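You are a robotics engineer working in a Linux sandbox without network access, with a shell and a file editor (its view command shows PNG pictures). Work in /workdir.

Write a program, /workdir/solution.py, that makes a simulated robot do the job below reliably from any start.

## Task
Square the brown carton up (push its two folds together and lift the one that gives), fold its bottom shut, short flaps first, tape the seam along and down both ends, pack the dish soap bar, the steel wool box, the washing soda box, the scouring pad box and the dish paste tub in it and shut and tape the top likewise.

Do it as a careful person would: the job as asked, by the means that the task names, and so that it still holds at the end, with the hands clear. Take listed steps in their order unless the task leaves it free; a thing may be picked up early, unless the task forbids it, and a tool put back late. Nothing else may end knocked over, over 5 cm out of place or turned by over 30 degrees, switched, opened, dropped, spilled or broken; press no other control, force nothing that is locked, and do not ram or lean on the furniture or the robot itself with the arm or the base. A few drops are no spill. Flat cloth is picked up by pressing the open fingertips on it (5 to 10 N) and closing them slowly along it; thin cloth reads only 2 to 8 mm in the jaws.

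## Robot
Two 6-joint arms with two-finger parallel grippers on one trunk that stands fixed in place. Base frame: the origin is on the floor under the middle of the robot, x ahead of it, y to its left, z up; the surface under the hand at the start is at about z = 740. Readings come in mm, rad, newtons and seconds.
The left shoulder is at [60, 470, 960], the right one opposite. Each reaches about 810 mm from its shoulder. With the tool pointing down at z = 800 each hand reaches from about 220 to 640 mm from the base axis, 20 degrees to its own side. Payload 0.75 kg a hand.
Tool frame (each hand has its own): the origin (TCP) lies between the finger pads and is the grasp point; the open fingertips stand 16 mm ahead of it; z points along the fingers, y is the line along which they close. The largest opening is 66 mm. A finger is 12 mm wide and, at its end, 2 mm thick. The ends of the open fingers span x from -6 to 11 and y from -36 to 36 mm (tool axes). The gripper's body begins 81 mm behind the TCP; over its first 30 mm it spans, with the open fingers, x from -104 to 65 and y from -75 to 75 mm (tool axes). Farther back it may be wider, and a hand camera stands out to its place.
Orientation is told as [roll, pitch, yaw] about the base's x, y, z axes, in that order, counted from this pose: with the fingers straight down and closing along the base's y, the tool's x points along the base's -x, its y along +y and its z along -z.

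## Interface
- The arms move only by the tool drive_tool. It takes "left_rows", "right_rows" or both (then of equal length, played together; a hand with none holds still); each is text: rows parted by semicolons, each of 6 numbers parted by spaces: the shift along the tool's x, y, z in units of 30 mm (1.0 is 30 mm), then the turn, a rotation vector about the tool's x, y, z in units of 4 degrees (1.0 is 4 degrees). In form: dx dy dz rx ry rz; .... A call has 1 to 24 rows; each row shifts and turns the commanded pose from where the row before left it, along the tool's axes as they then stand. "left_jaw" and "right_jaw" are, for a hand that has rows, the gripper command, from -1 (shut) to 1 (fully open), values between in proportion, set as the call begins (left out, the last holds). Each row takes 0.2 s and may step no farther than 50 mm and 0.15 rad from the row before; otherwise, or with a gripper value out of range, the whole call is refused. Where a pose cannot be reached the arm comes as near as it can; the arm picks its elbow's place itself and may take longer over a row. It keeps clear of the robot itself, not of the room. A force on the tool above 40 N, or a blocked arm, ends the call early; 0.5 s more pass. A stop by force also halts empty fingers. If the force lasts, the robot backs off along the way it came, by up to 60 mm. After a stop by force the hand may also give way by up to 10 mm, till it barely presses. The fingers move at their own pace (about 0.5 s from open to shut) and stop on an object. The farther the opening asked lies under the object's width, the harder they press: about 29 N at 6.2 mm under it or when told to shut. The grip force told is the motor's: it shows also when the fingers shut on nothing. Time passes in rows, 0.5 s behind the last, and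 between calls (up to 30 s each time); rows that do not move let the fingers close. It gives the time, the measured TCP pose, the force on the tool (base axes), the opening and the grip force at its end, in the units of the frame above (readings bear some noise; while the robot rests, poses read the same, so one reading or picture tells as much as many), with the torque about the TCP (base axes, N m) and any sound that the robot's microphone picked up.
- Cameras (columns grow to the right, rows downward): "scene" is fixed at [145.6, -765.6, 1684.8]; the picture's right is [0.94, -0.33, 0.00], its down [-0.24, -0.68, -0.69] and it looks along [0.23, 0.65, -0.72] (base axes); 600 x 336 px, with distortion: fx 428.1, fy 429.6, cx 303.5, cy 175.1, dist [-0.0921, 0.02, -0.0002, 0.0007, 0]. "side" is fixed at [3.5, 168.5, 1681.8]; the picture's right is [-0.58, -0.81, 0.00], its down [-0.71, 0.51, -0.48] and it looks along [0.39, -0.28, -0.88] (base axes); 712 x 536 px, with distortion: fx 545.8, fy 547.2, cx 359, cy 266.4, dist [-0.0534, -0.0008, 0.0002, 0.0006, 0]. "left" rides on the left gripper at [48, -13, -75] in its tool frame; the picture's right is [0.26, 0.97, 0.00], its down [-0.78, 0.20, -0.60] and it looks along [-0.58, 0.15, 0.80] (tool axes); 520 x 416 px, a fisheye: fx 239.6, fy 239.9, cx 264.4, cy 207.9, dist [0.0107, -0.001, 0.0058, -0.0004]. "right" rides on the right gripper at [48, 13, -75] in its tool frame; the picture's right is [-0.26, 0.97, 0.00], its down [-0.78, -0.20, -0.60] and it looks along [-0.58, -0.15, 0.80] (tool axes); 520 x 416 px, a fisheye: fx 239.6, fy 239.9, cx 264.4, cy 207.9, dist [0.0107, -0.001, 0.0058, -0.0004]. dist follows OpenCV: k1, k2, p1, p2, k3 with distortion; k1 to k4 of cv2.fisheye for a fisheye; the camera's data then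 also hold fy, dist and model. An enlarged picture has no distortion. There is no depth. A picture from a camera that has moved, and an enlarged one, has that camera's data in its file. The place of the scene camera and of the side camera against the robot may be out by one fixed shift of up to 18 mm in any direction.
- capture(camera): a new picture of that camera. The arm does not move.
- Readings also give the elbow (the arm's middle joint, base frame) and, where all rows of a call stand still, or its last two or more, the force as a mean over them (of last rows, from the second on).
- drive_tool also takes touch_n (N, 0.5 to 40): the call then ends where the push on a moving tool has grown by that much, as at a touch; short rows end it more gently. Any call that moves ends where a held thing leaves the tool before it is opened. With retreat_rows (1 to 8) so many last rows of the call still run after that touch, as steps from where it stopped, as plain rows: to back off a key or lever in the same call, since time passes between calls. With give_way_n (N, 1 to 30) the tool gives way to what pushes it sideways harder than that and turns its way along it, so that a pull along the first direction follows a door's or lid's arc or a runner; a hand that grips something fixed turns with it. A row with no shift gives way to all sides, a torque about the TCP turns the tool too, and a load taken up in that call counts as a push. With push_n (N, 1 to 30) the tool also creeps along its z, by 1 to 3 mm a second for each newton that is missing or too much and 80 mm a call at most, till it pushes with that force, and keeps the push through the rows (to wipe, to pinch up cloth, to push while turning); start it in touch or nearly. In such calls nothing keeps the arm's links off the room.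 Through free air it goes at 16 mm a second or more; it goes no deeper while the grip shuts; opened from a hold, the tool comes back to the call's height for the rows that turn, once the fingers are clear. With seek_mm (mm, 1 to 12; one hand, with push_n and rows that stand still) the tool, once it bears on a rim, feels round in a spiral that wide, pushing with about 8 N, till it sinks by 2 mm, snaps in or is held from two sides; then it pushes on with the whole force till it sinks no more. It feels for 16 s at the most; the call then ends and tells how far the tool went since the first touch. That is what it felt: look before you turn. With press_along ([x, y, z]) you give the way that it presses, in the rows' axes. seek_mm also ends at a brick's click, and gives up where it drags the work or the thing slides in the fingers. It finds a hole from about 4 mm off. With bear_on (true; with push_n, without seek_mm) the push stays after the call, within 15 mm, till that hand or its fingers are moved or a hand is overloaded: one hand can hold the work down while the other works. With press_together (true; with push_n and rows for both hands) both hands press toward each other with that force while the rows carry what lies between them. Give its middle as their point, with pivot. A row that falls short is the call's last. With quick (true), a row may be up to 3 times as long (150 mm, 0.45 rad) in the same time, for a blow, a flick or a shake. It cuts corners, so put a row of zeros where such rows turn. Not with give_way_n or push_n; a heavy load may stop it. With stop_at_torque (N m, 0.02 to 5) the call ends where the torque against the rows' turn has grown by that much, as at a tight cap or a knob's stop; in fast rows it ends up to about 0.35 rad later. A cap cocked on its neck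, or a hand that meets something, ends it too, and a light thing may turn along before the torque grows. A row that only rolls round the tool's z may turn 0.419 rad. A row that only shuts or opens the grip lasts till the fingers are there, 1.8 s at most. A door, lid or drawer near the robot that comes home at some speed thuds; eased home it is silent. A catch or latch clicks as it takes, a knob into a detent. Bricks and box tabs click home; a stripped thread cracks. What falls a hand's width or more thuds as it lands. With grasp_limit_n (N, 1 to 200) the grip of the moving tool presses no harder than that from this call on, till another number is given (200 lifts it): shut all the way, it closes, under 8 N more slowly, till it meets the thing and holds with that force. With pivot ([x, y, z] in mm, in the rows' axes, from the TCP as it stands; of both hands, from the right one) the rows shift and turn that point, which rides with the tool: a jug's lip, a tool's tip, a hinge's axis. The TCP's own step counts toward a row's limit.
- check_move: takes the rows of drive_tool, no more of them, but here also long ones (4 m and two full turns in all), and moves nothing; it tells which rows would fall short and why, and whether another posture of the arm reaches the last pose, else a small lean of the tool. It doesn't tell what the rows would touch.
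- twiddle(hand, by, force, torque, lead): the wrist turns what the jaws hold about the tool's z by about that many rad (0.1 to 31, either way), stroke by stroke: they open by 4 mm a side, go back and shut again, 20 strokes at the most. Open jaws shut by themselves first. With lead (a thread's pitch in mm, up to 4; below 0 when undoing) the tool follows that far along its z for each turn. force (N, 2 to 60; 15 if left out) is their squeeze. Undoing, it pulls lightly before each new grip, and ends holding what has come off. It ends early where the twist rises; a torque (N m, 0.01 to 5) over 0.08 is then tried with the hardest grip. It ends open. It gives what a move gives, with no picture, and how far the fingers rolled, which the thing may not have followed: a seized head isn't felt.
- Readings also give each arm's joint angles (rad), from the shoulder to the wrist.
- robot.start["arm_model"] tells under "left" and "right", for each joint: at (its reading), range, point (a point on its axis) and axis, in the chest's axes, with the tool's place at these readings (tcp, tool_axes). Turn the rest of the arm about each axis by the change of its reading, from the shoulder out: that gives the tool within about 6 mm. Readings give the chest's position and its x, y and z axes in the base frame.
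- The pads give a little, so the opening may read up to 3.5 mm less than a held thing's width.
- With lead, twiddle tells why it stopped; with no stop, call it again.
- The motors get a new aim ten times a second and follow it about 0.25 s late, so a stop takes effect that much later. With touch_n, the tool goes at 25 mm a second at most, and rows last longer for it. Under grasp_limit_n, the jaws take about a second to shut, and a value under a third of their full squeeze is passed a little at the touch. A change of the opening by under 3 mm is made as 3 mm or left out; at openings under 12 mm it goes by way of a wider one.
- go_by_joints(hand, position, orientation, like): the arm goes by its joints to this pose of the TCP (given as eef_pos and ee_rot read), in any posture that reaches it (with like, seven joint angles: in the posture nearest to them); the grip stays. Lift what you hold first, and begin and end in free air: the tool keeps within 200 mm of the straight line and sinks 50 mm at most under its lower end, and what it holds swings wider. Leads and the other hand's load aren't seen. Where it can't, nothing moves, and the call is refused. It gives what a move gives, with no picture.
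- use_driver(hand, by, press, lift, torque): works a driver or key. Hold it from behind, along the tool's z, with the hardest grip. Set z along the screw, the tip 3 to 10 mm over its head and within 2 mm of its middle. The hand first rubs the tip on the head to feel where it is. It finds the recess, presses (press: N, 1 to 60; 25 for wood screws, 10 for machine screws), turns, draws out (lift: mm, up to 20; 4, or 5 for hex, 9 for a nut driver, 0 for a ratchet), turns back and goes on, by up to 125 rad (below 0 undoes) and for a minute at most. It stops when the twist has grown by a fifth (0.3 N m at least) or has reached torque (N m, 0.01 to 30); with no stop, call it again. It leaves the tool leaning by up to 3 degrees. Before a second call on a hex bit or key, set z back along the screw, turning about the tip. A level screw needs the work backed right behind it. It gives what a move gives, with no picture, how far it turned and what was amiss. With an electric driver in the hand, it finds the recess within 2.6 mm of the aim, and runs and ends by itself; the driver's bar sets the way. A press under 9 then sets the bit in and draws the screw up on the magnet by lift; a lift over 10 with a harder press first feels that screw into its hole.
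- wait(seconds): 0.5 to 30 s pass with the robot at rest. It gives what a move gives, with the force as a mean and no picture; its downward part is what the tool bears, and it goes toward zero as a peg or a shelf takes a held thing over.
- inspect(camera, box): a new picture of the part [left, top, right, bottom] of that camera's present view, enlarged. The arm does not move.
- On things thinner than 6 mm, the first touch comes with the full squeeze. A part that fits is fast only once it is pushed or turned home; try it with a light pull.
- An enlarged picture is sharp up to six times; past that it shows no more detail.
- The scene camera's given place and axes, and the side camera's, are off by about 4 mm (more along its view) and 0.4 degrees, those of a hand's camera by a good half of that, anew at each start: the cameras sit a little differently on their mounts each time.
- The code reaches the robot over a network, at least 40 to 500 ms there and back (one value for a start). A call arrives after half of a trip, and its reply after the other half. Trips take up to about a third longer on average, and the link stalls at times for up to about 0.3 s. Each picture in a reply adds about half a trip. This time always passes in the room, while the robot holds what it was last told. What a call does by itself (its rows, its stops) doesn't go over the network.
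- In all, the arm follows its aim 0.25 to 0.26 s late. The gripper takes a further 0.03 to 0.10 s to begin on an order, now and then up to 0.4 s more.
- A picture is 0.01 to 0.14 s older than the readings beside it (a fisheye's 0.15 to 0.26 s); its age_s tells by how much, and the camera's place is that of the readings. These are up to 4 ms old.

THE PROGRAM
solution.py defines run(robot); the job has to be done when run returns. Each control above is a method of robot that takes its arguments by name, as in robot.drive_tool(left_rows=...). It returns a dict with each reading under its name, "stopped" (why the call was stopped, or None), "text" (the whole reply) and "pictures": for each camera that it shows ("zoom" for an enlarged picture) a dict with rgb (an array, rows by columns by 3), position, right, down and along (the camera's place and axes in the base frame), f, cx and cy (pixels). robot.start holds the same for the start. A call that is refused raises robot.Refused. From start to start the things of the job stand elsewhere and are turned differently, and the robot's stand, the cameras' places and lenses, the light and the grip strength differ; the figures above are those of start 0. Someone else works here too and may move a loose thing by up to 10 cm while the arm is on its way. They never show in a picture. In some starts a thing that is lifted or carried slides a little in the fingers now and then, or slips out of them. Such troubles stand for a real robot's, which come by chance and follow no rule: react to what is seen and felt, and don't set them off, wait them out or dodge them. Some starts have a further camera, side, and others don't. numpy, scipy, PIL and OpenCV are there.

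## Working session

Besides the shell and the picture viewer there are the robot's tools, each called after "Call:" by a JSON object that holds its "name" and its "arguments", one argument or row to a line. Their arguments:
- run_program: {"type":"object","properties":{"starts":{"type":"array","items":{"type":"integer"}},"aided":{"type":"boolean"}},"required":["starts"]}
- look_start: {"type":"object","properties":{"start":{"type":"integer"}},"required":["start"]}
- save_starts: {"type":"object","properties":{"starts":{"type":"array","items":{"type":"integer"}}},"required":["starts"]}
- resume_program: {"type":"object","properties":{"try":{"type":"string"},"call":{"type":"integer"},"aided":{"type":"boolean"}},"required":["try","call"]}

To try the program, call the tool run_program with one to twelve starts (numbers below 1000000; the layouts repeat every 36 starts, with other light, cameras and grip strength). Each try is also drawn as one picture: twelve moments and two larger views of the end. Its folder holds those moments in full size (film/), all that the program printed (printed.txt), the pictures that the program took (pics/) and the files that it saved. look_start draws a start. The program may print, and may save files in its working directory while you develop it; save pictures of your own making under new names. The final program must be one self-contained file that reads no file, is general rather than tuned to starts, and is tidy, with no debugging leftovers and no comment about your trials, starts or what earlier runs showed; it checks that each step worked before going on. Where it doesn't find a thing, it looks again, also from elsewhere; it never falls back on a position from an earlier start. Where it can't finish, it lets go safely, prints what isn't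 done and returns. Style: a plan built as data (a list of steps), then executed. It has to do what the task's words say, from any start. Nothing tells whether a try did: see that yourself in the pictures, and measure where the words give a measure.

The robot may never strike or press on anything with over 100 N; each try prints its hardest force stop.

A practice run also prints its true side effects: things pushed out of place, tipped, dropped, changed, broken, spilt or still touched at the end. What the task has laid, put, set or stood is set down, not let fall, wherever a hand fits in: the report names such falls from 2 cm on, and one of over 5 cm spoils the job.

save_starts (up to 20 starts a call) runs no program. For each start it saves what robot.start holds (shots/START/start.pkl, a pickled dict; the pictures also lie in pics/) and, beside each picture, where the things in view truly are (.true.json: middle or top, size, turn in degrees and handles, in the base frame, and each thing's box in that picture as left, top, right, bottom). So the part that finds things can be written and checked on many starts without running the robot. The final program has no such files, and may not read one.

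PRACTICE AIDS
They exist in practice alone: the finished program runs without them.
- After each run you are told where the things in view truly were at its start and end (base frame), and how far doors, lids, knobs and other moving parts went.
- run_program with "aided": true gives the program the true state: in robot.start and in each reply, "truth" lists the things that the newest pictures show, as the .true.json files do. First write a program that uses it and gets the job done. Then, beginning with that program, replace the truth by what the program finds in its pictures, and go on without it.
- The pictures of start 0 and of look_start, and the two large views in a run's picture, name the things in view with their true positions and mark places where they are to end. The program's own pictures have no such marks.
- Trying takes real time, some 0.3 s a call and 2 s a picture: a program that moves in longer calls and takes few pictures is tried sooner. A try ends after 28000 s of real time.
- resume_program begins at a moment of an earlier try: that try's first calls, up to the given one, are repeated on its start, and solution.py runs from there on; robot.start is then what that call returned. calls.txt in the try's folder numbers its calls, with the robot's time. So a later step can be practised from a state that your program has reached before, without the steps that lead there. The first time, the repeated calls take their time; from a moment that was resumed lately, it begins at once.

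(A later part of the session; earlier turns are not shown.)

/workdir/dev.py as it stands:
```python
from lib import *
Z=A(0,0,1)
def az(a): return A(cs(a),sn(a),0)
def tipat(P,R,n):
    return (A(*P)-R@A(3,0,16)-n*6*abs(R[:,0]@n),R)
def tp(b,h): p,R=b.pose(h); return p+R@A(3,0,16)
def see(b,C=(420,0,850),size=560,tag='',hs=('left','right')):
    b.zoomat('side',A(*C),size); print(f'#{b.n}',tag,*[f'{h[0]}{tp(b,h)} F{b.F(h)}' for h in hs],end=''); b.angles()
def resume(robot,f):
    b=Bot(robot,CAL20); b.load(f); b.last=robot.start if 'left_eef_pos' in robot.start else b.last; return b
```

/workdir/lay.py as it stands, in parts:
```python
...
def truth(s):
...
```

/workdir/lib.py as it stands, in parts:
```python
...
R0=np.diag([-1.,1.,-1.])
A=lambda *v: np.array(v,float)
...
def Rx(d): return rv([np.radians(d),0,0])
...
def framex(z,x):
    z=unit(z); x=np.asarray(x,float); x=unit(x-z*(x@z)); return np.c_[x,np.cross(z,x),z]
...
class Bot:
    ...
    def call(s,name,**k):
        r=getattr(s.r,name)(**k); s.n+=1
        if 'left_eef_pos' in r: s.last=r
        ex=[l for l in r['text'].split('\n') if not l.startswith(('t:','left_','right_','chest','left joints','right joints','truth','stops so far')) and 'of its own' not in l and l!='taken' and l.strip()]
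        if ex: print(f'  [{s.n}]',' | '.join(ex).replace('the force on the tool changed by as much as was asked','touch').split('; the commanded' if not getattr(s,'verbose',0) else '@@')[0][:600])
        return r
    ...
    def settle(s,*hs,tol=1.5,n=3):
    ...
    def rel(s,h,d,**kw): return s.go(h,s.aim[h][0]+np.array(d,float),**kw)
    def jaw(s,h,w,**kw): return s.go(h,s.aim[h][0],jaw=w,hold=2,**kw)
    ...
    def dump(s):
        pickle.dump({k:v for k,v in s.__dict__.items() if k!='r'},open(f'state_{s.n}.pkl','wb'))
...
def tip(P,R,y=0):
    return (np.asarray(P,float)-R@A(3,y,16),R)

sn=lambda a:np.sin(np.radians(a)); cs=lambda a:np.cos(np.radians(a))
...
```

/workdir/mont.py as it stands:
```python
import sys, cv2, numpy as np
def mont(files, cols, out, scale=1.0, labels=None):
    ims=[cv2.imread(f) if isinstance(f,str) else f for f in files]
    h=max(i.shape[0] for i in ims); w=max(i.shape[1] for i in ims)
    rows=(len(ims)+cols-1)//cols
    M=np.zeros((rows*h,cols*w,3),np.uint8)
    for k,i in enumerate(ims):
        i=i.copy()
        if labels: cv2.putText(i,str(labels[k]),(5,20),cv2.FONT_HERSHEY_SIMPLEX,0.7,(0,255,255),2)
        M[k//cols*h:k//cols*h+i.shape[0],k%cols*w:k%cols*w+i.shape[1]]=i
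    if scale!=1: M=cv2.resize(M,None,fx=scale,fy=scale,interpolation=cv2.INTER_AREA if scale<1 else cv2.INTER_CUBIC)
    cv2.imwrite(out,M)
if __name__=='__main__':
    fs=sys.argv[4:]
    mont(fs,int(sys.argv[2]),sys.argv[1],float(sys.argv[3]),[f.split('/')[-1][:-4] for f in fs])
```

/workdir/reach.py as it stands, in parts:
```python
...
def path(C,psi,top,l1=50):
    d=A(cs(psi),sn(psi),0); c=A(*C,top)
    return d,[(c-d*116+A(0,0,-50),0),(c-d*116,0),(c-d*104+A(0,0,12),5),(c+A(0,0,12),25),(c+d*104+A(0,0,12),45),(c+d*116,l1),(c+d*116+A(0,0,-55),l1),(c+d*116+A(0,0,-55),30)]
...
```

View /workdir/v/m.png

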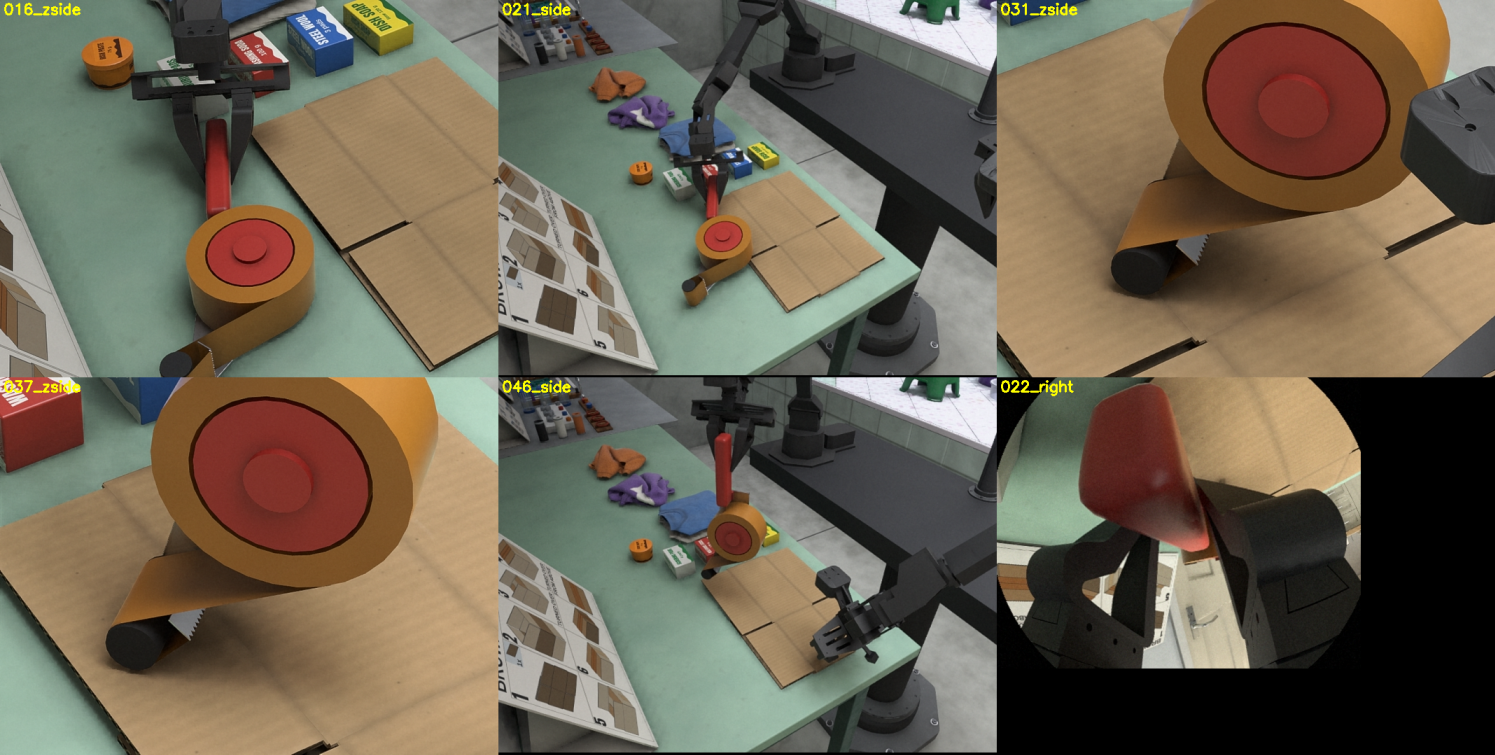

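```bash
cd /workdir; cat > st.py <<'E'
from lay import *
for s in range(36):
    T=truth(s); o=[]
    for k in('brown carton','dish soap bar','steel wool box','washing soda box','scouring pad box','dish paste tub','red tape gun'):
        t=T.get(k); o.append('%4.0f,%4.0f/%4.0f'%(*t['centre'][:2],t['yaw']) if t else '      -       ')
    sh=[t for n,t in T.items() if 'folded' in n]
    print('%2d'%s,' |'.join(o), [ (n,t['centre'][:2]) for n,t in T.items() if not any(k in n for k in('carton','soap','wool','soda','pad','tub','gun'))][:1])
E
python3 st.py
```

```text
 0  344, 105/ -65 | 293,-170/ -79 | 377,-204/ -86 | 455,-193/  77 | 543,-201/ -87 | 634,-155/ 177 |      -        [('purple t-shirt', [487.0, -605.0])]
 1  403, 170/ -61 | 341,-135/-166 | 439,-156/ -87 | 533,-126/-156 | 630,-206/ -91 | 729,-230/  85 |      -        []
 2  428, 188/ -81 | 295,-149/ -92 | 367,-133/ -97 | 455,-132/ -64 | 537,-155/ -91 | 642,-218/ 102 |      -        [('folded blue t-shirt', [411.0, -324.0])]
 3  441,  70/ -90 | 347,-230/ -94 | 425,-255/ -92 | 506,-255/ -89 | 596,-247/  72 | 713,-333/  21 |      -        []
 4  331,   3/ -67 | 287,-303/ -93 | 367,-307/ -88 | 455,-281/ -94 | 537,-305/ -91 | 617,-327/  61 |      -        [('folded blue t-shirt', [411.0, -474.0])]
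 5  447,  58/ -92 | 378,-247/ -82 | 464,-244/ -96 | 544,-248/ -97 | 633,-245/-101 | 723,-293/ -69 |      -        []
 6  447,  86/ -99 | 324,-193/ -88 | 453,-222/  88 | 539,-233/ -70 | 725,-344/-178 | 646,-201/ 163 |      -        []
 7  385,  84/ -72 | 308,-244/ -90 | 384,-243/ -99 | 464,-240/ -98 | 557,-216/ -57 | 618,-367/  -3 |      -        [('folded blue t-shirt', [411.0, -424.0])]
 8  449, 155/ -77 | 328,-123/ -84 | 411,-150/ -84 | 534,-158/  81 | 724,-210/ 122 | 618,-151/ -69 |      -        [('purple t-shirt', [537.0, -555.0])]
 9  391,  25/ -97 | 300,-273/ -92 | 392,-272/ -70 | 615,-294/  95 | 541,-250/ -98 | 689,-299/  -2 |      -        [('folded blue t-shirt', [411.0, -474.0])]
10  374, 192/ -81 | 320,-115/  85 | 407,-114/  84 | 475,-113/ -90 | 629,-116/ -62 | 674,-222/-164 |      -        [('purple t-shirt', [537.0, -555.0])]
11  468,  74/ -82 | 335,-228/ -75 | 430,-227/ -89 | 501,-244/ -93 | 583,-211/ -82 | 722,-247/ -78 |      -        [('folded blue t-shirt', [461.0, -424.0])]
12  424, 135/ -99 | 334,-181/ -87 | 425,-174/ -78 | 506,-178/-106 | 596,-193/-105 | 690,-268/  -3 |      -        []
13  473, 154/ -86 | 339,-129/ -63 | 432,-148/ -88 | 502,-155/  86 | 579,-131/  84 | 671,-181/  50 |      -        [('folded blue t-shirt', [461.0, -324.0])]
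14  431, 160/-124 | 304,-124/ -89 | 396,-147/ -91 | 469,-135/ -75 | 584,-113/-124 | 697,-209/ -80 |      -        [('folded blue t-shirt', [411.0, -324.0])]
15  448, 180/ -78 | 302,-247/ -91 | 395,-116/ -85 | 503,-111/ -88 | 579,-131/ -95 | 665,-203/ 176 | 680, 109/  89 [('purple t-shirt', [537.0, -555.0])]
16  372, 138/ -76 | 294,-199/ -95 | 365,-161/ -89 | 458,-165/ -79 | 614,-173/ -87 | 629,-341/ -95 |      -        [('purple t-shirt', [487.0, -605.0])]
17  441,  70/ -90 | 337,-246/ -16 | 502,-214/ 159 | 674,-329/ 170 | 587,-255/ -91 | 706,-243/-161 |      -        [('folded blue t-shirt', [461.0, -424.0])]
18  468, 131/ -96 | 308,-223/  85 | 427,-152/ -95 | 515,-157/ -99 | 658,-135/  28 | 698,-248/-108 |      -        []
19  443,  45/-108 | 300,-280/ -88 | 378,-301/ -90 | 452,-291/ -92 | 531,-293/ -91 | 631,-305/ 160 |      -        []
20  441,  70/ -90 | 344,-255/ -88 | 425,-255/ -92 | 506,-255/ -89 | 587,-255/ -91 | 650,-343/-104 |      -        [('folded blue t-shirt', [461.0, -424.0])]
21  371, 128/-107 | 289,-166/-101 | 377,-191/  87 | 460,-160/ -97 | 530,-173/ -92 | 616,-154/  -2 |      -        []
22  470,  93/-100 | 331,-239/-134 | 426,-202/-106 | 507,-212/ -96 | 587,-255/ -91 | 686,-267/ 128 |      -        [('purple t-shirt', [537.0, -655.0])]
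23  414,  92/ -99 | 297,-224/-100 | 375,-229/ -89 | 450,-227/ -76 | 595,-237/ -81 | 603,-351/ -51 | 608,   7/  86 []
24  308, 212/ -85 | 297, -90/ -92 | 373, -79/ -95 | 460, -71/ -87 | 595, -99/-114 | 596,-249/ -94 | 600, 167/  94 []
25  430, 168/ -97 | 298,-137/ -76 | 694,-255/ -24 | 416,-150/ -61 | 560,-133/ -94 | 647,-142/ 173 |      -        [('purple t-shirt', [487.0, -555.0])]
26  391, 120/ -90 | 294,-205/ -88 | 375,-205/ -92 | 456,-205/ -89 | 537,-205/ -91 | 656,-283/-178 |      -        []
27  460,  78/ -84 | 315,-224/ 101 | 414,-238/-116 | 521,-219/  24 | 661,-220/   3 | 636,-380/  19 |      -        []
28  474,  62/-117 | 324,-230/ -88 | 454,-249/-102 | 560,-241/ -87 | 652,-341/ -84 | 733,-289/-179 |      -        [('folded blue t-shirt', [461.0, -424.0])]
29  418,  60/ -63 | 330,-236/-141 | 425,-255/ -92 | 509,-222/-113 | 593,-255/ -88 | 716,-270/  28 |      -        []
30  391, 120/ -90 | 294,-205/ -88 | 623,-295/  -3 | 383,-213/ -13 | 482,-204/ -92 | 621,-195/ -90 |      -        [('folded blue t-shirt', [411.0, -374.0])]
31  405, 157/-108 | 509,-145/  90 | 688,-237/  91 | 363,-148/ 155 | 599,-246/ -36 | 610,-133/-156 |      -        [('purple t-shirt', [487.0, -555.0])]
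32  456, 107/ -92 | 329,-247/ -96 | 413,-175/ -85 | 503,-219/ -88 | 710,-228/   3 | 613,-216/ -34 |      -        [('folded blue t-shirt', [461.0, -424.0])]
33  421, 199/ -97 | 324,-163/ -15 | 427, -92/-101 | 639,-277/ -90 | 518,-123/   8 | 634,-165/-170 |      -        [('purple t-shirt', [537.0, -555.0])]
34  440, 172/-111 | 321,-143/ 108 | 417,-126/  -2 | 506,-118/-101 | 588,-123/ -86 | 712,-247/ -12 |      -        []
35  479,  55/-107 | 335,-221/ -54 | 676,-303/ 164 | 446,-262/-168 | 548,-263/  13 | 666,-215/  20 |      -        [('folded blue t-shirt', [461.0, -424.0])]
```

View /workdir/v/l1.png

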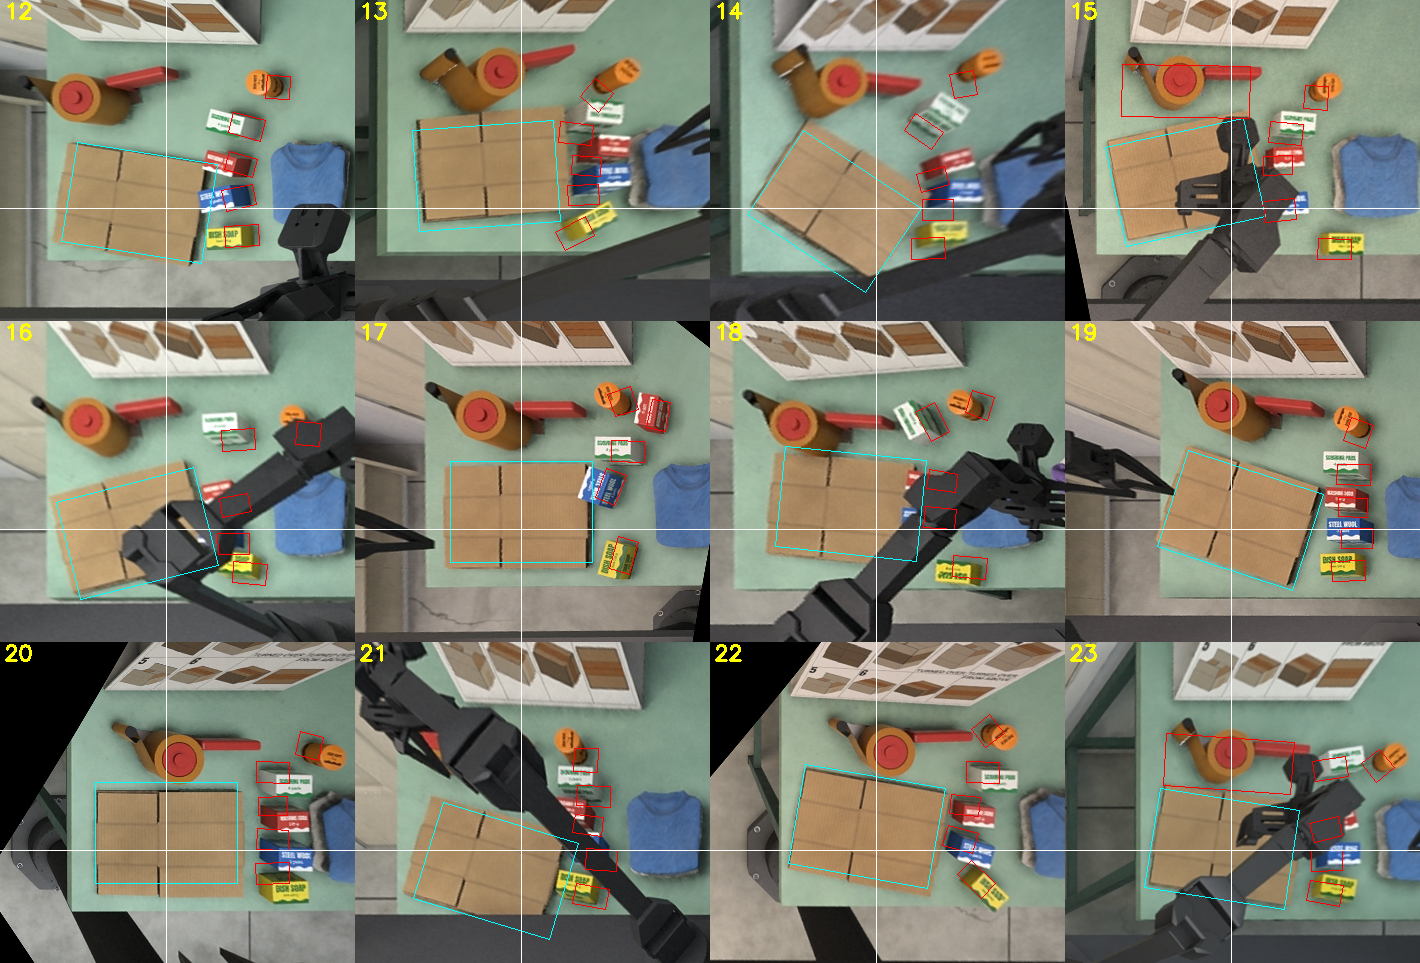

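View /workdir/v/l2.png

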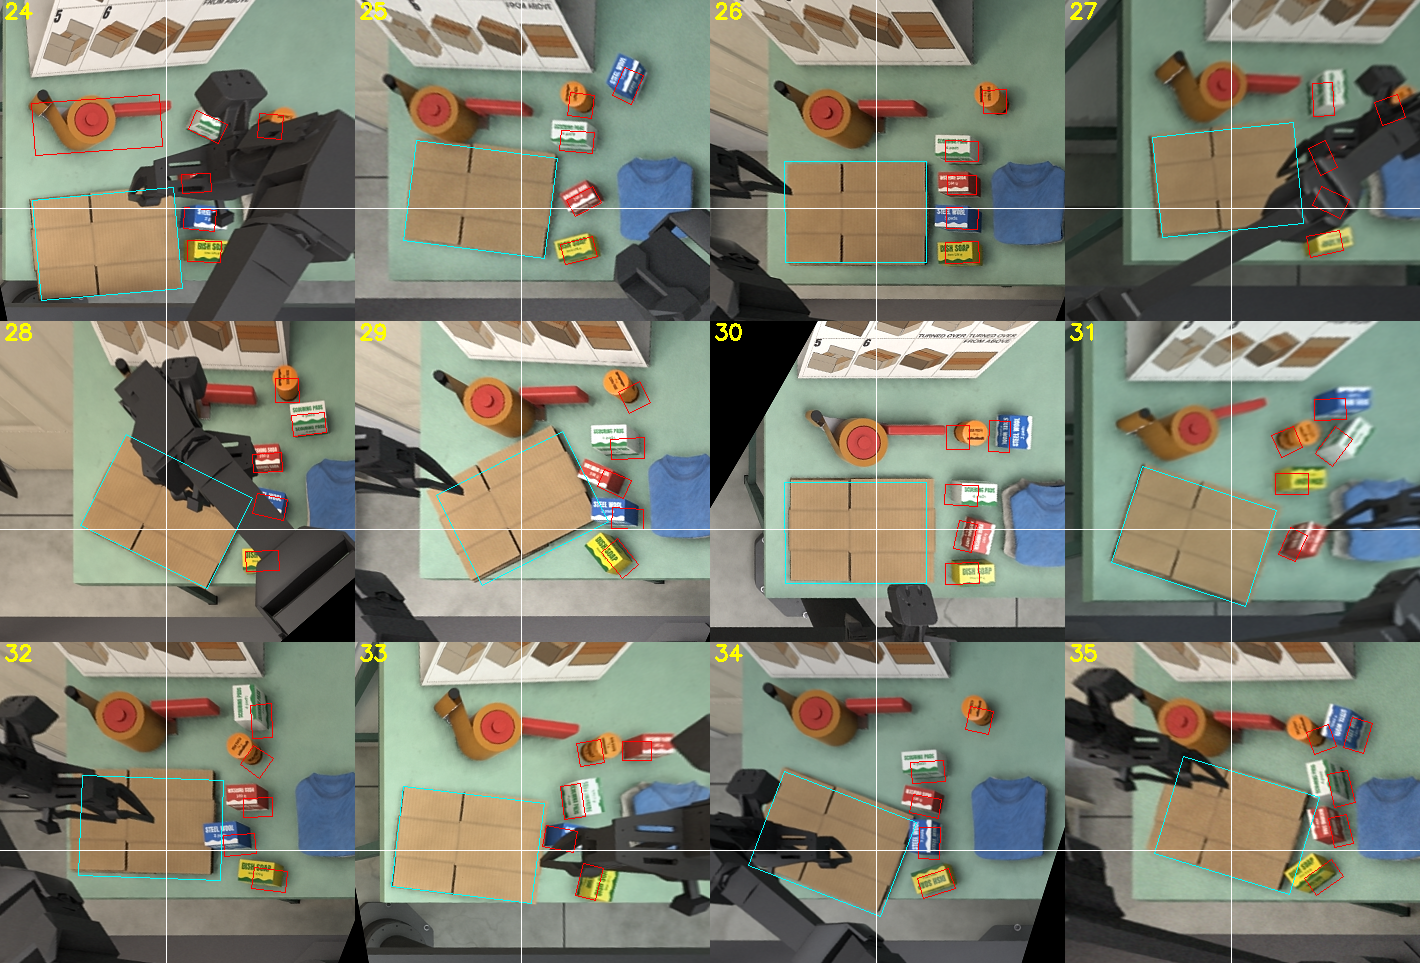

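```bash
cd /workdir; cat >> dev.py <<'E'
def boxpose(b):
    T={t['name'].replace('brown carton ',''):t for t in b.truth}
    for t in b.truth:
        if t['name']=='brown carton inside': return A(*t['top'][:2],0),t['yaw']
    f=T['brown carton']; return f
E
cat > solution.py <<'E'
import sys; sys.path.insert(0,'/workdir')
from dev import *
def run(robot):
    b=resume(robot,'/workdir/runs/032_start20/state_85.pkl'); V=(400,0,900)
    b.path(left=[(A(390,150,1010),Rx(-25)@R0),(A(330,280,1030),R0)],right=[(A(390,-140,1010),Rx(25)@R0)])
    def pin(C,psi,z):
        d=az(psi); n=np.cross(Z,d); return (A(*C,z)+71.75*n,framex(-Z,-d))
    b.path(right=[pin((393,5),90,1015)],jaws={'right':30},ang=8); b.path(right=[pin((393,5),90,964)],step=15); b.settle('right'); b.jaw('right',0); see(b,V,450)
    b.path(right=[pin(A(393,5)+f*A(2,-5),90+60*f,965) for f in np.linspace(0.1,1,10)],hold=1); b.settle('right'); see(b,V,450)
    b.jaw('right',30); b.rel('right',[0,0,55]); see(b,V,450)
    c=A(395,0,912); d=az(150); n=np.cross(Z,d)
    def hands(th,r,off,lean):
        out={}
        for h,s in(('left',-1),('right',1)):
            R=framex(-Z*cs(lean)-s*n*sn(lean),n if s>0 else d); m=s*n*cs(th)+Z*sn(th); e=-s*n*sn(th)+Z*cs(th)
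            out[h]=tipat(c+s*71.75*n+r*e+(off+2)*m,R,-m)
        return out
    def seq(L,**k):
        H=[hands(*l) for l in L]; return b.path(left=[h['left'] for h in H],right=[h['right'] for h in H],**k)
    seq([(0,105,30,30)],jaws={'left':0,'right':0},ang=8); seq([(0,40,20,30)]); b.settle('left','right'); see(b,V,450)
    seq([(t,40,-4,30) for t in(0,15,30,45,60)],step=10,hold=1); see(b,V,450)
    seq([(t,40,o,30) for t,o in((75,-6),(90,-10))],step=10,hold=1); see(b,V,450)
    seq([(90,40,-20,30)],step=10,hold=1); see(b,V,450)
    b.call('wait',seconds=20); see(b,V,450)
    b.dump()
    seq([(t,40,4,30) for t in(90,70,50,30)],step=10,hold=1); see(b,V,450)
    b.dump()
    print([t for t in b.truth if 'inside' in t['name']])
E
```

```text
(no output)
```

Call:
{"name": "resume_program", "arguments": {
  "try": "032_start20",
  "call": 85,
  "aided": true
}}

```text
start 20: the program ran to its end; ended at 211 s after 29 calls; force stops 2, the hardest at 45 N; side effects: ct box is still touched; ct box back bottom is still touched; ct box front bottom is still touched; picture: runs/033_start20/film.png
truly, at the start (base frame, mm): brown carton middle [441.0, 70.0, 742.0], turned -90.0 degrees; dish soap bar middle [344.0, -255.0, 755.0], turned -88.0 degrees; brown carton inside top [396.0, 70.0, 813.0], turned -90.0 degrees; steel wool box middle [425.0, -255.0, 760.0], turned -92.0 degrees; washing soda box middle [506.0, -255.0, 758.0], turned -89.0 degrees; scouring pad box middle [587.0, -255.0, 759.0], turned -91.0 degrees; dish paste tub middle [650.0, -343.0, 759.0], turned -104.0 degrees; brown carton left wall middle [441.0, 100.0, 748.0], turned to 2.0 degrees (shut 90.0, open 0.0); brown carton left bottom flap middle [359.0, 100.0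, 748.0], turned to 0.0 degrees (shut 90.0, open 0.0); folded blue t-shirt middle [461.0, -424.0, 770.0], turned -89.0 degrees; brown carton front bottom flap middle [355.0, 70.0, 742.0], turned to 0.0 degrees (shut 90.0, open 0.0); folded cream t-shirt middle [467.0, -419.0, 750.0], turned -91.0 degrees; brown carton left top flap middle [523.0, 100.0, 748.0], turned to 0.0 degrees (shut 90.0, open 0.0); brown carton front top flap middle [527.0, 70.0, 742.0], turned to 0.0 degrees (shut 90.0, open 0.0); brown carton back wall middle [441.0, -70.0, 751.0], turned to 178.0 degrees (shut 90.0, open 0.0); brown carton back bottom flap middle [355.0, -70.0, 751.0], turned to 0.0 degrees (shut 90.0, open 0.0)
truly, at the end (base frame, mm): brown carton middle [363.0, -66.0, 895.0], turned -31.0 degrees; dish soap bar middle [344.0, -255.0, 755.0], turned -88.0 degrees; brown carton inside top [405.0, 1.0, 925.0], turned -31.0 degrees; steel wool box middle [425.0, -256.0, 760.0], turned -92.0 degrees; washing soda box middle [506.0, -255.0, 758.0], turned -89.0 degrees; scouring pad box middle [587.0, -255.0, 759.0], turned -91.0 degrees; dish paste tub middle [650.0, -343.0, 759.0], turned -104.0 degrees; brown carton back bottom flap middle [444.0, 63.0, 953.0], turned to 8.3 degrees (shut 90.0, open 0.0); brown carton front bottom flap middle [375.0, -53.0, 980.0], turned to 1.5 degrees (shut 90.0, open 0.0); brown carton back wall middle [436.0, 55.0, 868.0], turned to 90.1 degrees (shut 90.0, open 0.0); brown carton left bottom flap middle [349.0, 39.0, 942.0], turned to 69.7 degrees (shut 90.0, open 0.0); brown carton right bottom flap middle [465.0, -32.0, 937.0], turned to 69.7 degrees (shut 90.0, open 0.0); brown carton left wall middle [313.0, 48.0, 885.0], turned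 to 89.9 degrees (shut 90.0, open 0.0); brown carton front top flap middle [352.0, -78.0, 810.0], turned to 0.0 degrees (shut 90.0, open 0.0); brown carton right wall middle [486.0, -58.0, 877.0], turned to 89.9 degrees (shut 90.0, open 0.0); brown carton back top flap middle [422.0, 39.0, 784.0], turned to 7.5 degrees (shut 90.0, open 0.0)
truly, parts that move: brown carton left wall turns from 90 (shut) to 0 (open) degrees: 2 at the start, 2 to 90.3 on the way, 89.9 at the end; brown carton left bottom flap turns from 90 (shut) to 0 (open) degrees: 0 at the start, 0 to 117.1 on the way, 69.7 at the end; brown carton front bottom flap turns from 90 (shut) to 0 (open) degrees: 0 at the start, -1.4 to 8.2 on the way, 1.5 at the end; brown carton left top flap turns from 90 (shut) to 0 (open) degrees: 0 at the start, -1.5 to 0 on the way, -1.5 at the end; brown carton front top flap turns from 90 (shut) to 0 (open) degrees: 0 at the start, -2.5 to 1.9 on the way, 0 at the end; brown carton back wall turns from 90 (shut) to 0 (open) degrees: 178 at the start, 89.7 to 178 on the way, 90.1 at the end; brown carton back bottom flap turns from 90 (shut) to 0 (open) degrees: 0 at the start, 0 to 8.4 on the way, 8.3 at the end; brown carton right bottom flap turns from 90 (shut) to 0 (open) degrees: 0.2 at the start, 0.2 to 117.1 on the way, 69.7 at the end
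0 dq 0.17 q [1.07, 0.79, 0.5, -0.0, 1.86, -0.5]
far 594 IKWARN #88 right minq5 1.63 err 0 dq 0.10 q [1.07, 0.72, 0.79, -0.0, 1.63, -0.5]
#91  l[ 326.3  282.9 1013.1] F[ 4.5 -2.9  0.2] r[322.5   1.4 948.5] F[3.9 9.4 0.1]    Kw=90 Kb=0 Fb=0 Lb=70 Rb=70 Ft=1 Rt=0 Lw=90 Rw=90 carton[323.0, 6.0, 862.0] yaw-90.0 tilt90
#95  l[ 325.8  283.1 1013.1] F[ 2.3 -2.5  0.5] r[362.4 -64.4 949.8] F[-6.4 -8.1 -2. ]    Kw=92 Kb=0 Fb=-1 Lb=70 Rb=70 Ft=1 Rt=0 Lw=88 Rw=88 carton[358.0, -63.0, 863.0] yaw-30.0 tilt90
#98  l[ 325.6  283.2 1013.3] F[ 2.3 -1.8 -0.8] r[ 363.4  -63.8 1002.9] F[-6.4 -9.2 -3.4]    Kw=92 Kb=0 Fb=-1 Lb=70 Rb=69 Ft=1 Rt=0 Lw=88 Rw=88 carton[358.0, -63.0, 861.0] yaw-30.0 tilt90
#104  l[442.9  80.4 951.1] F[ 4.6 -1.7  1.8] r[345.1 -86.  953.2] F[-0.4  1.6 -4.5]    Kw=92 Kb=0 Fb=-1 Lb=70 Rb=69 Kt=1 Ft=1 Lw=88 Rw=88 carton[358.0, -63.0, 861.0] yaw-30.0 tilt90
#106  l[458.5  74.4 947.1] F[12.5 25.  21.2] r[373.8 -43.7 924.9] F[-18.8 -27.7   3.4]    Kw=90 Kb=8 Fb=8 Lb=70 Rb=70 Kt=14 Ft=-2 Lt=-0 Lw=90 Rw=90 carton[383.0, -47.0, 861.0] yaw-34.0 tilt91
  [107] stopped in row 4 (left hand): the force on the tool passed its limit at 42 N (the readings are from after the stop)
#107 stop l p[475.9  83.5 960.4] dp[0. 0. 0.] dr[0. 0. 0.] F[ 3.  -0.9  4.2] w0.0 g24.4
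#107 stop r p[371.2 -43.5 925. ] dp[0. 0. 0.] dr[0. 0. 0.] F[-3.4 -4.  -1.5] w0.0 g23.6
#108  l[471.2  77.1 946.2] F[ 3.  -0.9  4.2] r[373.5 -39.5 909.4] F[-3.4 -4.  -1.5]    Kw=90 Kb=4 Fb=2 Lb=70 Rb=70 Kt=16 Ft=-1 Lt=-2 Lw=90 Rw=90 carton[389.0, -45.0, 863.0] yaw-36.0 tilt92
  [109] stopped in row 9 (left hand): the force on the tool passed its limit at 45 N (the readings are from after the stop)
#109 stop l p[477.1  85.  959.4] dp[0. 0. 0.] dr[0. 0. 0.] F[ 7.9 -2.1  6.4] w0.0 g24.3
#109 stop r p[373.  -41.2 923. ] dp[0. 0. 0.] dr[0. 0. 0.] F[-1.7 -3.7  4.9] w0.0 g24.0
#110  l[472.7  78.4 945.1] F[ 7.9 -2.1  6.4] r[375.3 -36.7 907.5] F[-1.7 -3.7  4.9]    Kw=90 Kb=6 Fb=2 Lb=70 Rb=70 Kt=19 Ft=-2 Lw=90 Rw=90 carton[390.0, -42.0, 861.0] yaw-36.0 tilt92
#112  l[473.7  79.3 946.6] F[1.1 0.1 0.7] r[374.5 -36.7 908.3] F[-0.1 -2.1  2. ]    Kw=90 Kb=4 Fb=2 Lb=70 Rb=70 Kt=16 Ft=-2 Lt=-2 Lw=90 Rw=90 carton[390.0, -42.0, 862.0] yaw-36.0 tilt91
#114  l[442.5  67.9 954.7] F[ 5.6  9.2 -0.6] r[361.2 -59.6 941.3] F[ 1.6 -0.5 -2.7]    Kw=90 Kb=8 Fb=2 Lb=70 Rb=70 Kt=8 Ft=0 Lw=90 Rw=90 carton[363.0, -66.0, 895.0] yaw-31.0 tilt101
[{'name': 'brown carton inside', 'top': [405.0, 1.0, 925.0], 'size': [188.0, 128.0], 'yaw': -31.0}]
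```

```bash
cd /workdir; python3 mont.py v/m.png 3 0.7 runs/033_start20/{091,098,104,106,108,114}_zside.png && echo ok
```

```text
ok
```

View /workdir/v/m.png

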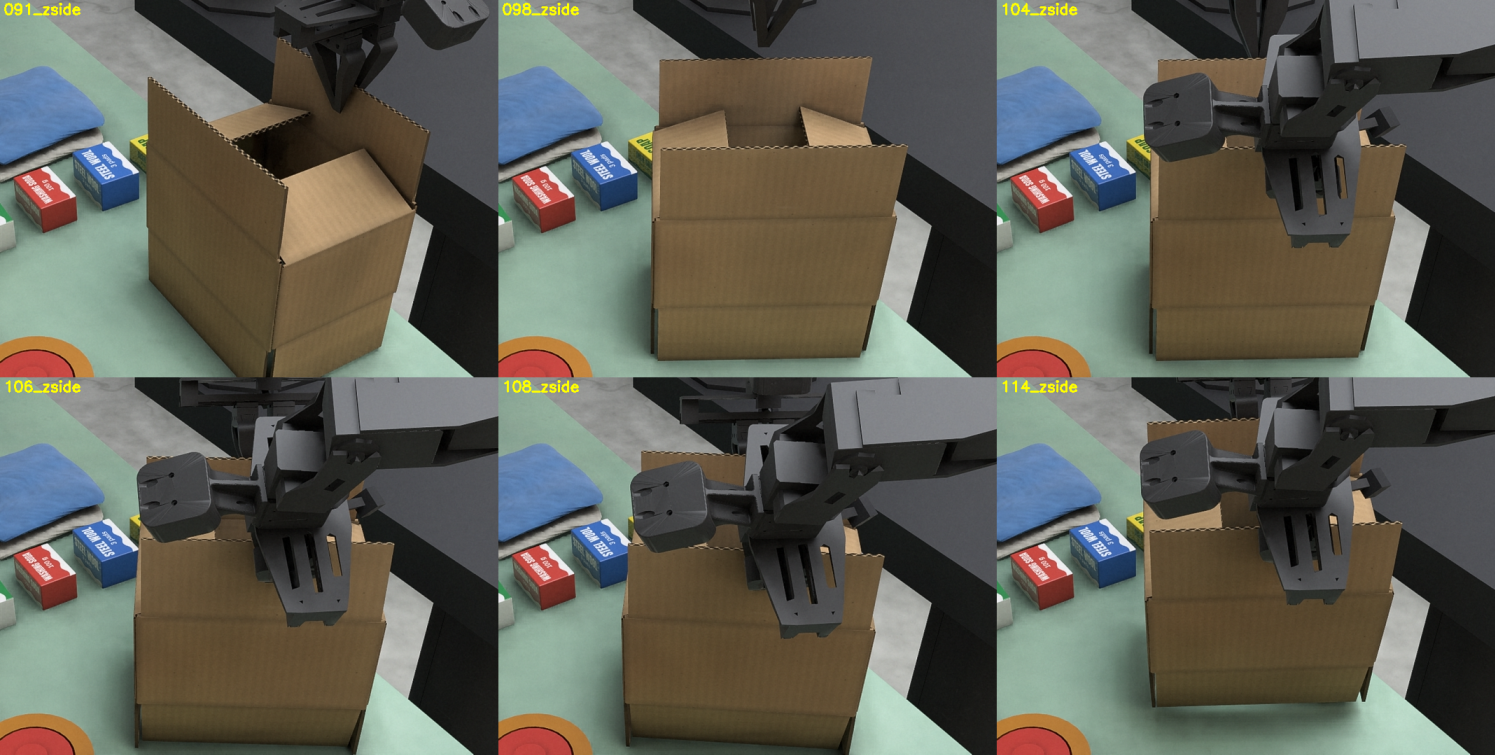

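```bash
cd /workdir
cat > solution.py <<'E'
import sys; sys.path.insert(0,'/workdir')
from dev import *
def run(robot):
    b=resume(robot,'/workdir/runs/032_start20/state_85.pkl')
    c=A(392,5,908); Y=A(0,1,0); C=(390,5,900)
    def hands(th,r,off,lean):
        out={}
        for h,s in(('left',1),('right',-1)):
            R=Rx(-s*lean)@R0; n=s*Y*cs(th)+Z*sn(th); d=-s*Y*sn(th)+Z*cs(th)
            out[h]=tip(c+s*101.75*Y+r*d+(off+3)*n,R)
        return out
    def seq(L,**k):
        H=[hands(*l) for l in L]; return b.path(left=[h['left'] for h in H],right=[h['right'] for h in H],**k)
    for top,off,wait in((135,0,30),(135,-10,30),(135,-20,30),(135,-10,120)):
        seq([(t,36,0,np.interp(t,[60,120],[25,10])) for t in(60,80,100,120)]+[(135,36,off,10)],step=10,hold=2); see(b,C,450,f'at {top} {off}')
        for _ in range(wait//30): b.call('wait',seconds=30)
        see(b,C,450,'held')
        seq([(t,36,4,np.interp(t,[60,120],[25,10])) for t in(120,100,80,60,40)],step=10,hold=2); see(b,C,450,'rest')
    b.call('wait',seconds=30); see(b,C,450,'later')
    b.dump()
E
```

```text
(no output)
```

Call:
{"name": "resume_program", "arguments": {
  "try": "032_start20",
  "call": 85,
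  "aided": true
}}

```text
start 20: the program ran to its end; ended at 425 s after 29 calls; force stops 0; side effects: none; picture: runs/034_start20/film.png
truly, at the start (base frame, mm): brown carton middle [441.0, 70.0, 742.0], turned -90.0 degrees; dish soap bar middle [344.0, -255.0, 755.0], turned -88.0 degrees; brown carton inside top [396.0, 70.0, 813.0], turned -90.0 degrees; steel wool box middle [425.0, -255.0, 760.0], turned -92.0 degrees; washing soda box middle [506.0, -255.0, 758.0], turned -89.0 degrees; scouring pad box middle [587.0, -255.0, 759.0], turned -91.0 degrees; dish paste tub middle [650.0, -343.0, 759.0], turned -104.0 degrees; brown carton left wall middle [441.0, 100.0, 748.0], turned to 2.0 degrees (shut 90.0, open 0.0); brown carton left bottom flap middle [359.0, 100.0, 748.0], turned to 0.0 degrees (shut 90.0, open 0.0); folded blue t-shirt middle [461.0, -424.0, 770.0], turned -89.0 degrees; brown carton front bottom flap middle [355.0, 70.0, 742.0], turned to 0.0 degrees (shut 90.0, open 0.0); folded cream t-shirt middle [467.0, -419.0, 750.0], turned -91.0 degrees; brown carton left top flap middle [523.0, 100.0, 748.0], turned to 0.0 degrees (shut 90.0, open 0.0); brown carton front top flap middle [527.0, 70.0, 742.0], turned to 0.0 degrees (shut 90.0, open 0.0); brown carton back wall middle [441.0, -70.0, 751.0], turned to 178.0 degrees (shut 90.0, open 0.0); brown carton back bottom flap middle [355.0, -70.0, 751.0], turned to 0.0 degrees (shut 90.0, open 0.0)
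truly, at the end (base frame, mm): brown carton middle [318.0, 7.0, 861.0], turned -90.0 degrees; dish soap bar middle [344.0, -255.0, 755.0], turned -88.0 degrees; brown carton inside top [390.0, 7.0, 906.0], turned -90.0 degrees; steel wool box middle [425.0, -256.0, 760.0], turned -92.0 degrees; washing soda box middle [506.0, -255.0, 758.0], turned -89.0 degrees; scouring pad box middle [587.0, -255.0, 759.0], turned -91.0 degrees; dish paste tub middle [650.0, -343.0, 759.0], turned -104.0 degrees; brown carton right bottom flap middle [391.0, -60.0, 910.0], turned to 87.1 degrees (shut 90.0, open 0.0); brown carton left bottom flap middle [389.0, 72.0, 910.0], turned to 87.8 degrees (shut 90.0, open 0.0); brown carton right wall middle [390.0, -96.0, 861.0], turned to 88.6 degrees (shut 90.0, open 0.0); brown carton left wall middle [390.0, 108.0, 861.0], turned to 88.6 degrees (shut 90.0, open 0.0); brown carton back bottom flap middle [462.0, 4.0, 948.0], turned to 0.0 degrees (shut 90.0, open 0.0); brown carton front bottom flap middle [318.0, 7.0, 948.0], turned to 0.2 degrees (shut 90.0, open 0.0); brown carton back wall middle [462.0, 4.0, 861.0], turned to 91.4 degrees (shut 90.0, open 0.0); brown carton right top flap middle [390.0, -96.0, 779.0], turned to -0.0 degrees (shut 90.0, open 0.0); brown carton left top flap middle [390.0, 108.0, 779.0], turned to -0.0 degrees (shut 90.0, open 0.0)
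truly, parts that move: brown carton left wall turns from 90 (shut) to 0 (open) degrees: 2 at the start, 2 to 89.6 on the way, 88.6 at the end; brown carton left bottom flap turns from 90 (shut) to 0 (open) degrees: 0 at the start, 0 to 146 on the way, 87.8 at the end; brown carton front bottom flap turns from 90 (shut) to 0 (open) degrees: 0 at the start, 0 to 0.2 on the way, 0.2 at the end; brown carton left top flap turns from 90 (shut) to 0 (open) degrees: 0 at the start, 0 to 0 on the way, -0 at the end; brown carton front top flap turns from 90 (shut) to 0 (open) degrees: 0 at the start, 0 to 0 on the way, 0 at the end; brown carton back wall turns from 90 (shut) to 0 (open) degrees: 178 at the start, 90.4 to 178 on the way, 91.4 at the end; brown carton back bottom flap turns from 90 (shut) to 0 (open) degrees: 0 at the start, 0 to 0 on the way, 0 at the end; brown carton right bottom flap turns from 90 (shut) to 0 (open) degrees: 69.5 at the start, 69.5 to 145 on the way, 87.1 at the end
#87 at 135 0 l[391.3  76.7 892.2] F[ 3.1 -4.2  5.4] r[391.4 -66.2 888.6] F[4.6 6.4 4.5]    Kw=90 Kb=0 Fb=0 Lb=123 Rb=125 Lt=-0 Rt=0 Lw=90 Rw=90 carton[319.0, 6.0, 861.0] yaw-90.0 tilt90
#89 held l[390.9  77.6 890.3] F[-0.1 -1.1  3.2] r[390.8 -67.  887.8] F[0.6 1.8 2.9]    Kw=90 Kb=0 Fb=0 Lb=126 Rb=126 Lt=-0 Rt=0 Lw=90 Rw=90 carton[319.0, 6.0, 861.0] yaw-90.0 tilt90
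#91 rest l[391.9  91.3 940.2] F[ 7.1 -6.  -1.1] r[391.7 -79.4 936.3] F[ 7.5  7.4 -1.3]    Kw=91 Kb=0 Fb=0 Lb=76 Rb=76 Lt=-0 Rt=0 Lw=89 Rw=89 carton[320.0, 6.0, 861.0] yaw-90.0 tilt90
#93 at 135 -10 l[390.8  82.8 884.3] F[ 6.6 -9.8  3.1] r[391.7 -71.2 881.7] F[5.9 9.9 3.1]    Kw=91 Kb=0 Fb=0 Lb=139 Rb=140 Lt=-0 Rt=0 Lw=89 Rw=89 carton[320.0, 7.0, 861.0] yaw-90.0 tilt90
#95 held l[391.2  83.8 887. ] F[ 0.7 -4.6  0.4] r[392.  -72.4 884.2] F[2.7 4.7 0.3]    Kw=91 Kb=0 Fb=0 Lb=137 Rb=138 Lt=-0 Rt=0 Lw=89 Rw=89 carton[320.0, 7.0, 861.0] yaw-90.0 tilt90
#97 rest l[391.   91.5 938.7] F[ 7.1 -6.5 -0.3] r[392.3 -79.6 937.5] F[ 6.   6.3 -1. ]    Kw=91 Kb=0 Fb=0 Lb=84 Rb=85 Lt=-0 Rt=-0 Lw=89 Rw=89 carton[321.0, 7.0, 861.0] yaw-90.0 tilt90
#99 at 135 -20 l[389.   86.  881.7] F[  7.9 -14.8   4.9] r[388.9 -73.9 880.1] F[ 7.1 14.2  5. ]    Kw=91 Kb=0 Fb=0 Lb=146 Rb=145 Lt=-0 Rt=-0 Lw=89 Rw=89 carton[317.0, 7.0, 861.0] yaw-90.0 tilt90
#101 held l[387.1  86.5 882.5] F[ 1.2 -8.7  0.9] r[387.5 -73.9 880.8] F[1.2 9.1 0.8]    Kw=91 Kb=0 Fb=0 Lb=146 Rb=145 Lt=-0 Rt=-0 Lw=89 Rw=89 carton[316.0, 7.0, 861.0] yaw-90.0 tilt90
#103 rest l[391.8  89.9 939.5] F[ 5.7 -6.  -1.1] r[392.4 -78.4 936.2] F[ 6.   5.5 -1.5]    Kw=91 Kb=0 Fb=0 Lb=88 Rb=87 Lt=-0 Rt=-0 Lw=89 Rw=89 carton[319.0, 7.0, 861.0] yaw-90.0 tilt90
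#105 at 135 -10 l[391.9  84.7 884.3] F[ 6.9 -9.9  1.8] r[392.  -71.7 880.9] F[6.4 9.7 2.3]    Kw=91 Kb=0 Fb=0 Lb=142 Rb=141 Lt=-0 Rt=-0 Lw=89 Rw=89 carton[318.0, 7.0, 861.0] yaw-90.0 tilt90
#110 held l[392.   84.8 891.5] F[ 0.6 -2.5  1.6] r[392.5 -72.2 889.5] F[0.2 1.7 0.8]    Kw=91 Kb=0 Fb=0 Lb=133 Rb=131 Lt=-0 Rt=-0 Lw=89 Rw=89 carton[318.0, 7.0, 861.0] yaw-90.0 tilt90
#112 rest l[392.4  90.4 939.9] F[ 6.3 -5.7  0. ] r[392.5 -78.1 936.7] F[ 6.2  6.5 -1. ]    Kw=91 Kb=0 Fb=0 Lb=88 Rb=87 Lt=-0 Rt=-0 Lw=89 Rw=89 carton[318.0, 7.0, 861.0] yaw-90.0 tilt90
#114 later l[391.2  92.  944.2] F[ 1.6 -1.8 -1.8] r[391.7 -79.7 941.4] F[ 1.6  2.6 -0.6]    Kw=91 Kb=0 Fb=0 Lb=88 Rb=87 Lt=-0 Rt=-0 Lw=89 Rw=89 carton[318.0, 7.0, 861.0] yaw-90.0 tilt90
```

```bash
cd /workdir
cat > solution.py <<'E'
import sys; sys.path.insert(0,'/workdir')
from dev import *
def run(robot):
    b=resume(robot,'/workdir/runs/034_start20/state_114.pkl'); V=(400,0,900)
    b.path(left=[(A(390,150,1010),Rx(-25)@R0),(A(330,280,1030),R0)],right=[(A(390,-140,1010),Rx(25)@R0)])
    def pin(C,psi,z):
        d=az(psi); n=np.cross(Z,d); return (A(*C,z)+71.75*n,framex(-Z+0.25*d,-d))
    b.path(right=[pin((390,6),90,1015)],jaws={'right':30},ang=8); b.path(right=[pin((390,6),90,964)],step=15); b.settle('right'); b.jaw('right',0)
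    b.path(right=[pin(A(390,6)+f*A(5,-6),90+60*f,965) for f in np.linspace(0.1,1,10)],hold=1); b.settle('right')
    b.jaw('right',30); b.rel('right',[0,0,55]); see(b,V,450)
    c=A(395,0,912); d=az(150); n=np.cross(Z,d)
    def hands(th,r,off,lean):
        out={}
        for h,s in(('left',-1),('right',1)):
            R=framex(-Z*cs(lean)-s*n*sn(lean),n if s>0 else d); m=s*n*cs(th)+Z*sn(th); e=-s*n*sn(th)+Z*cs(th)
            out[h]=tipat(c+s*71.75*n+r*e+(off+2)*m,R,-m)
        return out
    def seq(L,**k):
        H=[hands(*l) for l in L]; return b.path(left=[h['left'] for h in H],right=[h['right'] for h in H],**k)
    seq([(0,105,30,30)],jaws={'left':0,'right':0},ang=8); seq([(0,40,20,30)]); b.settle('left','right'); see(b,V,450)
    seq([(t,40,-4,30) for t in(0,15,30)],step=10,hold=1); see(b,V,450)
    seq([(t,40,-4,30) for t in(45,60)],step=10,hold=1); see(b,V,450)
    seq([(t,40,o,30) for t,o in((75,-6),(90,-10))],step=10,hold=1); see(b,V,450)
    seq([(90,40,-20,30)],step=10,hold=1); see(b,V,450)
    b.call('wait',seconds=12); see(b,V,450)
    b.dump()
    seq([(t,40,4,30) for t in(90,70,50,30)],step=10,hold=1); see(b,V,450)
    b.dump()
    print([t for t in b.truth if 'inside' in t['name']])
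E
```

```text
(no output)
```

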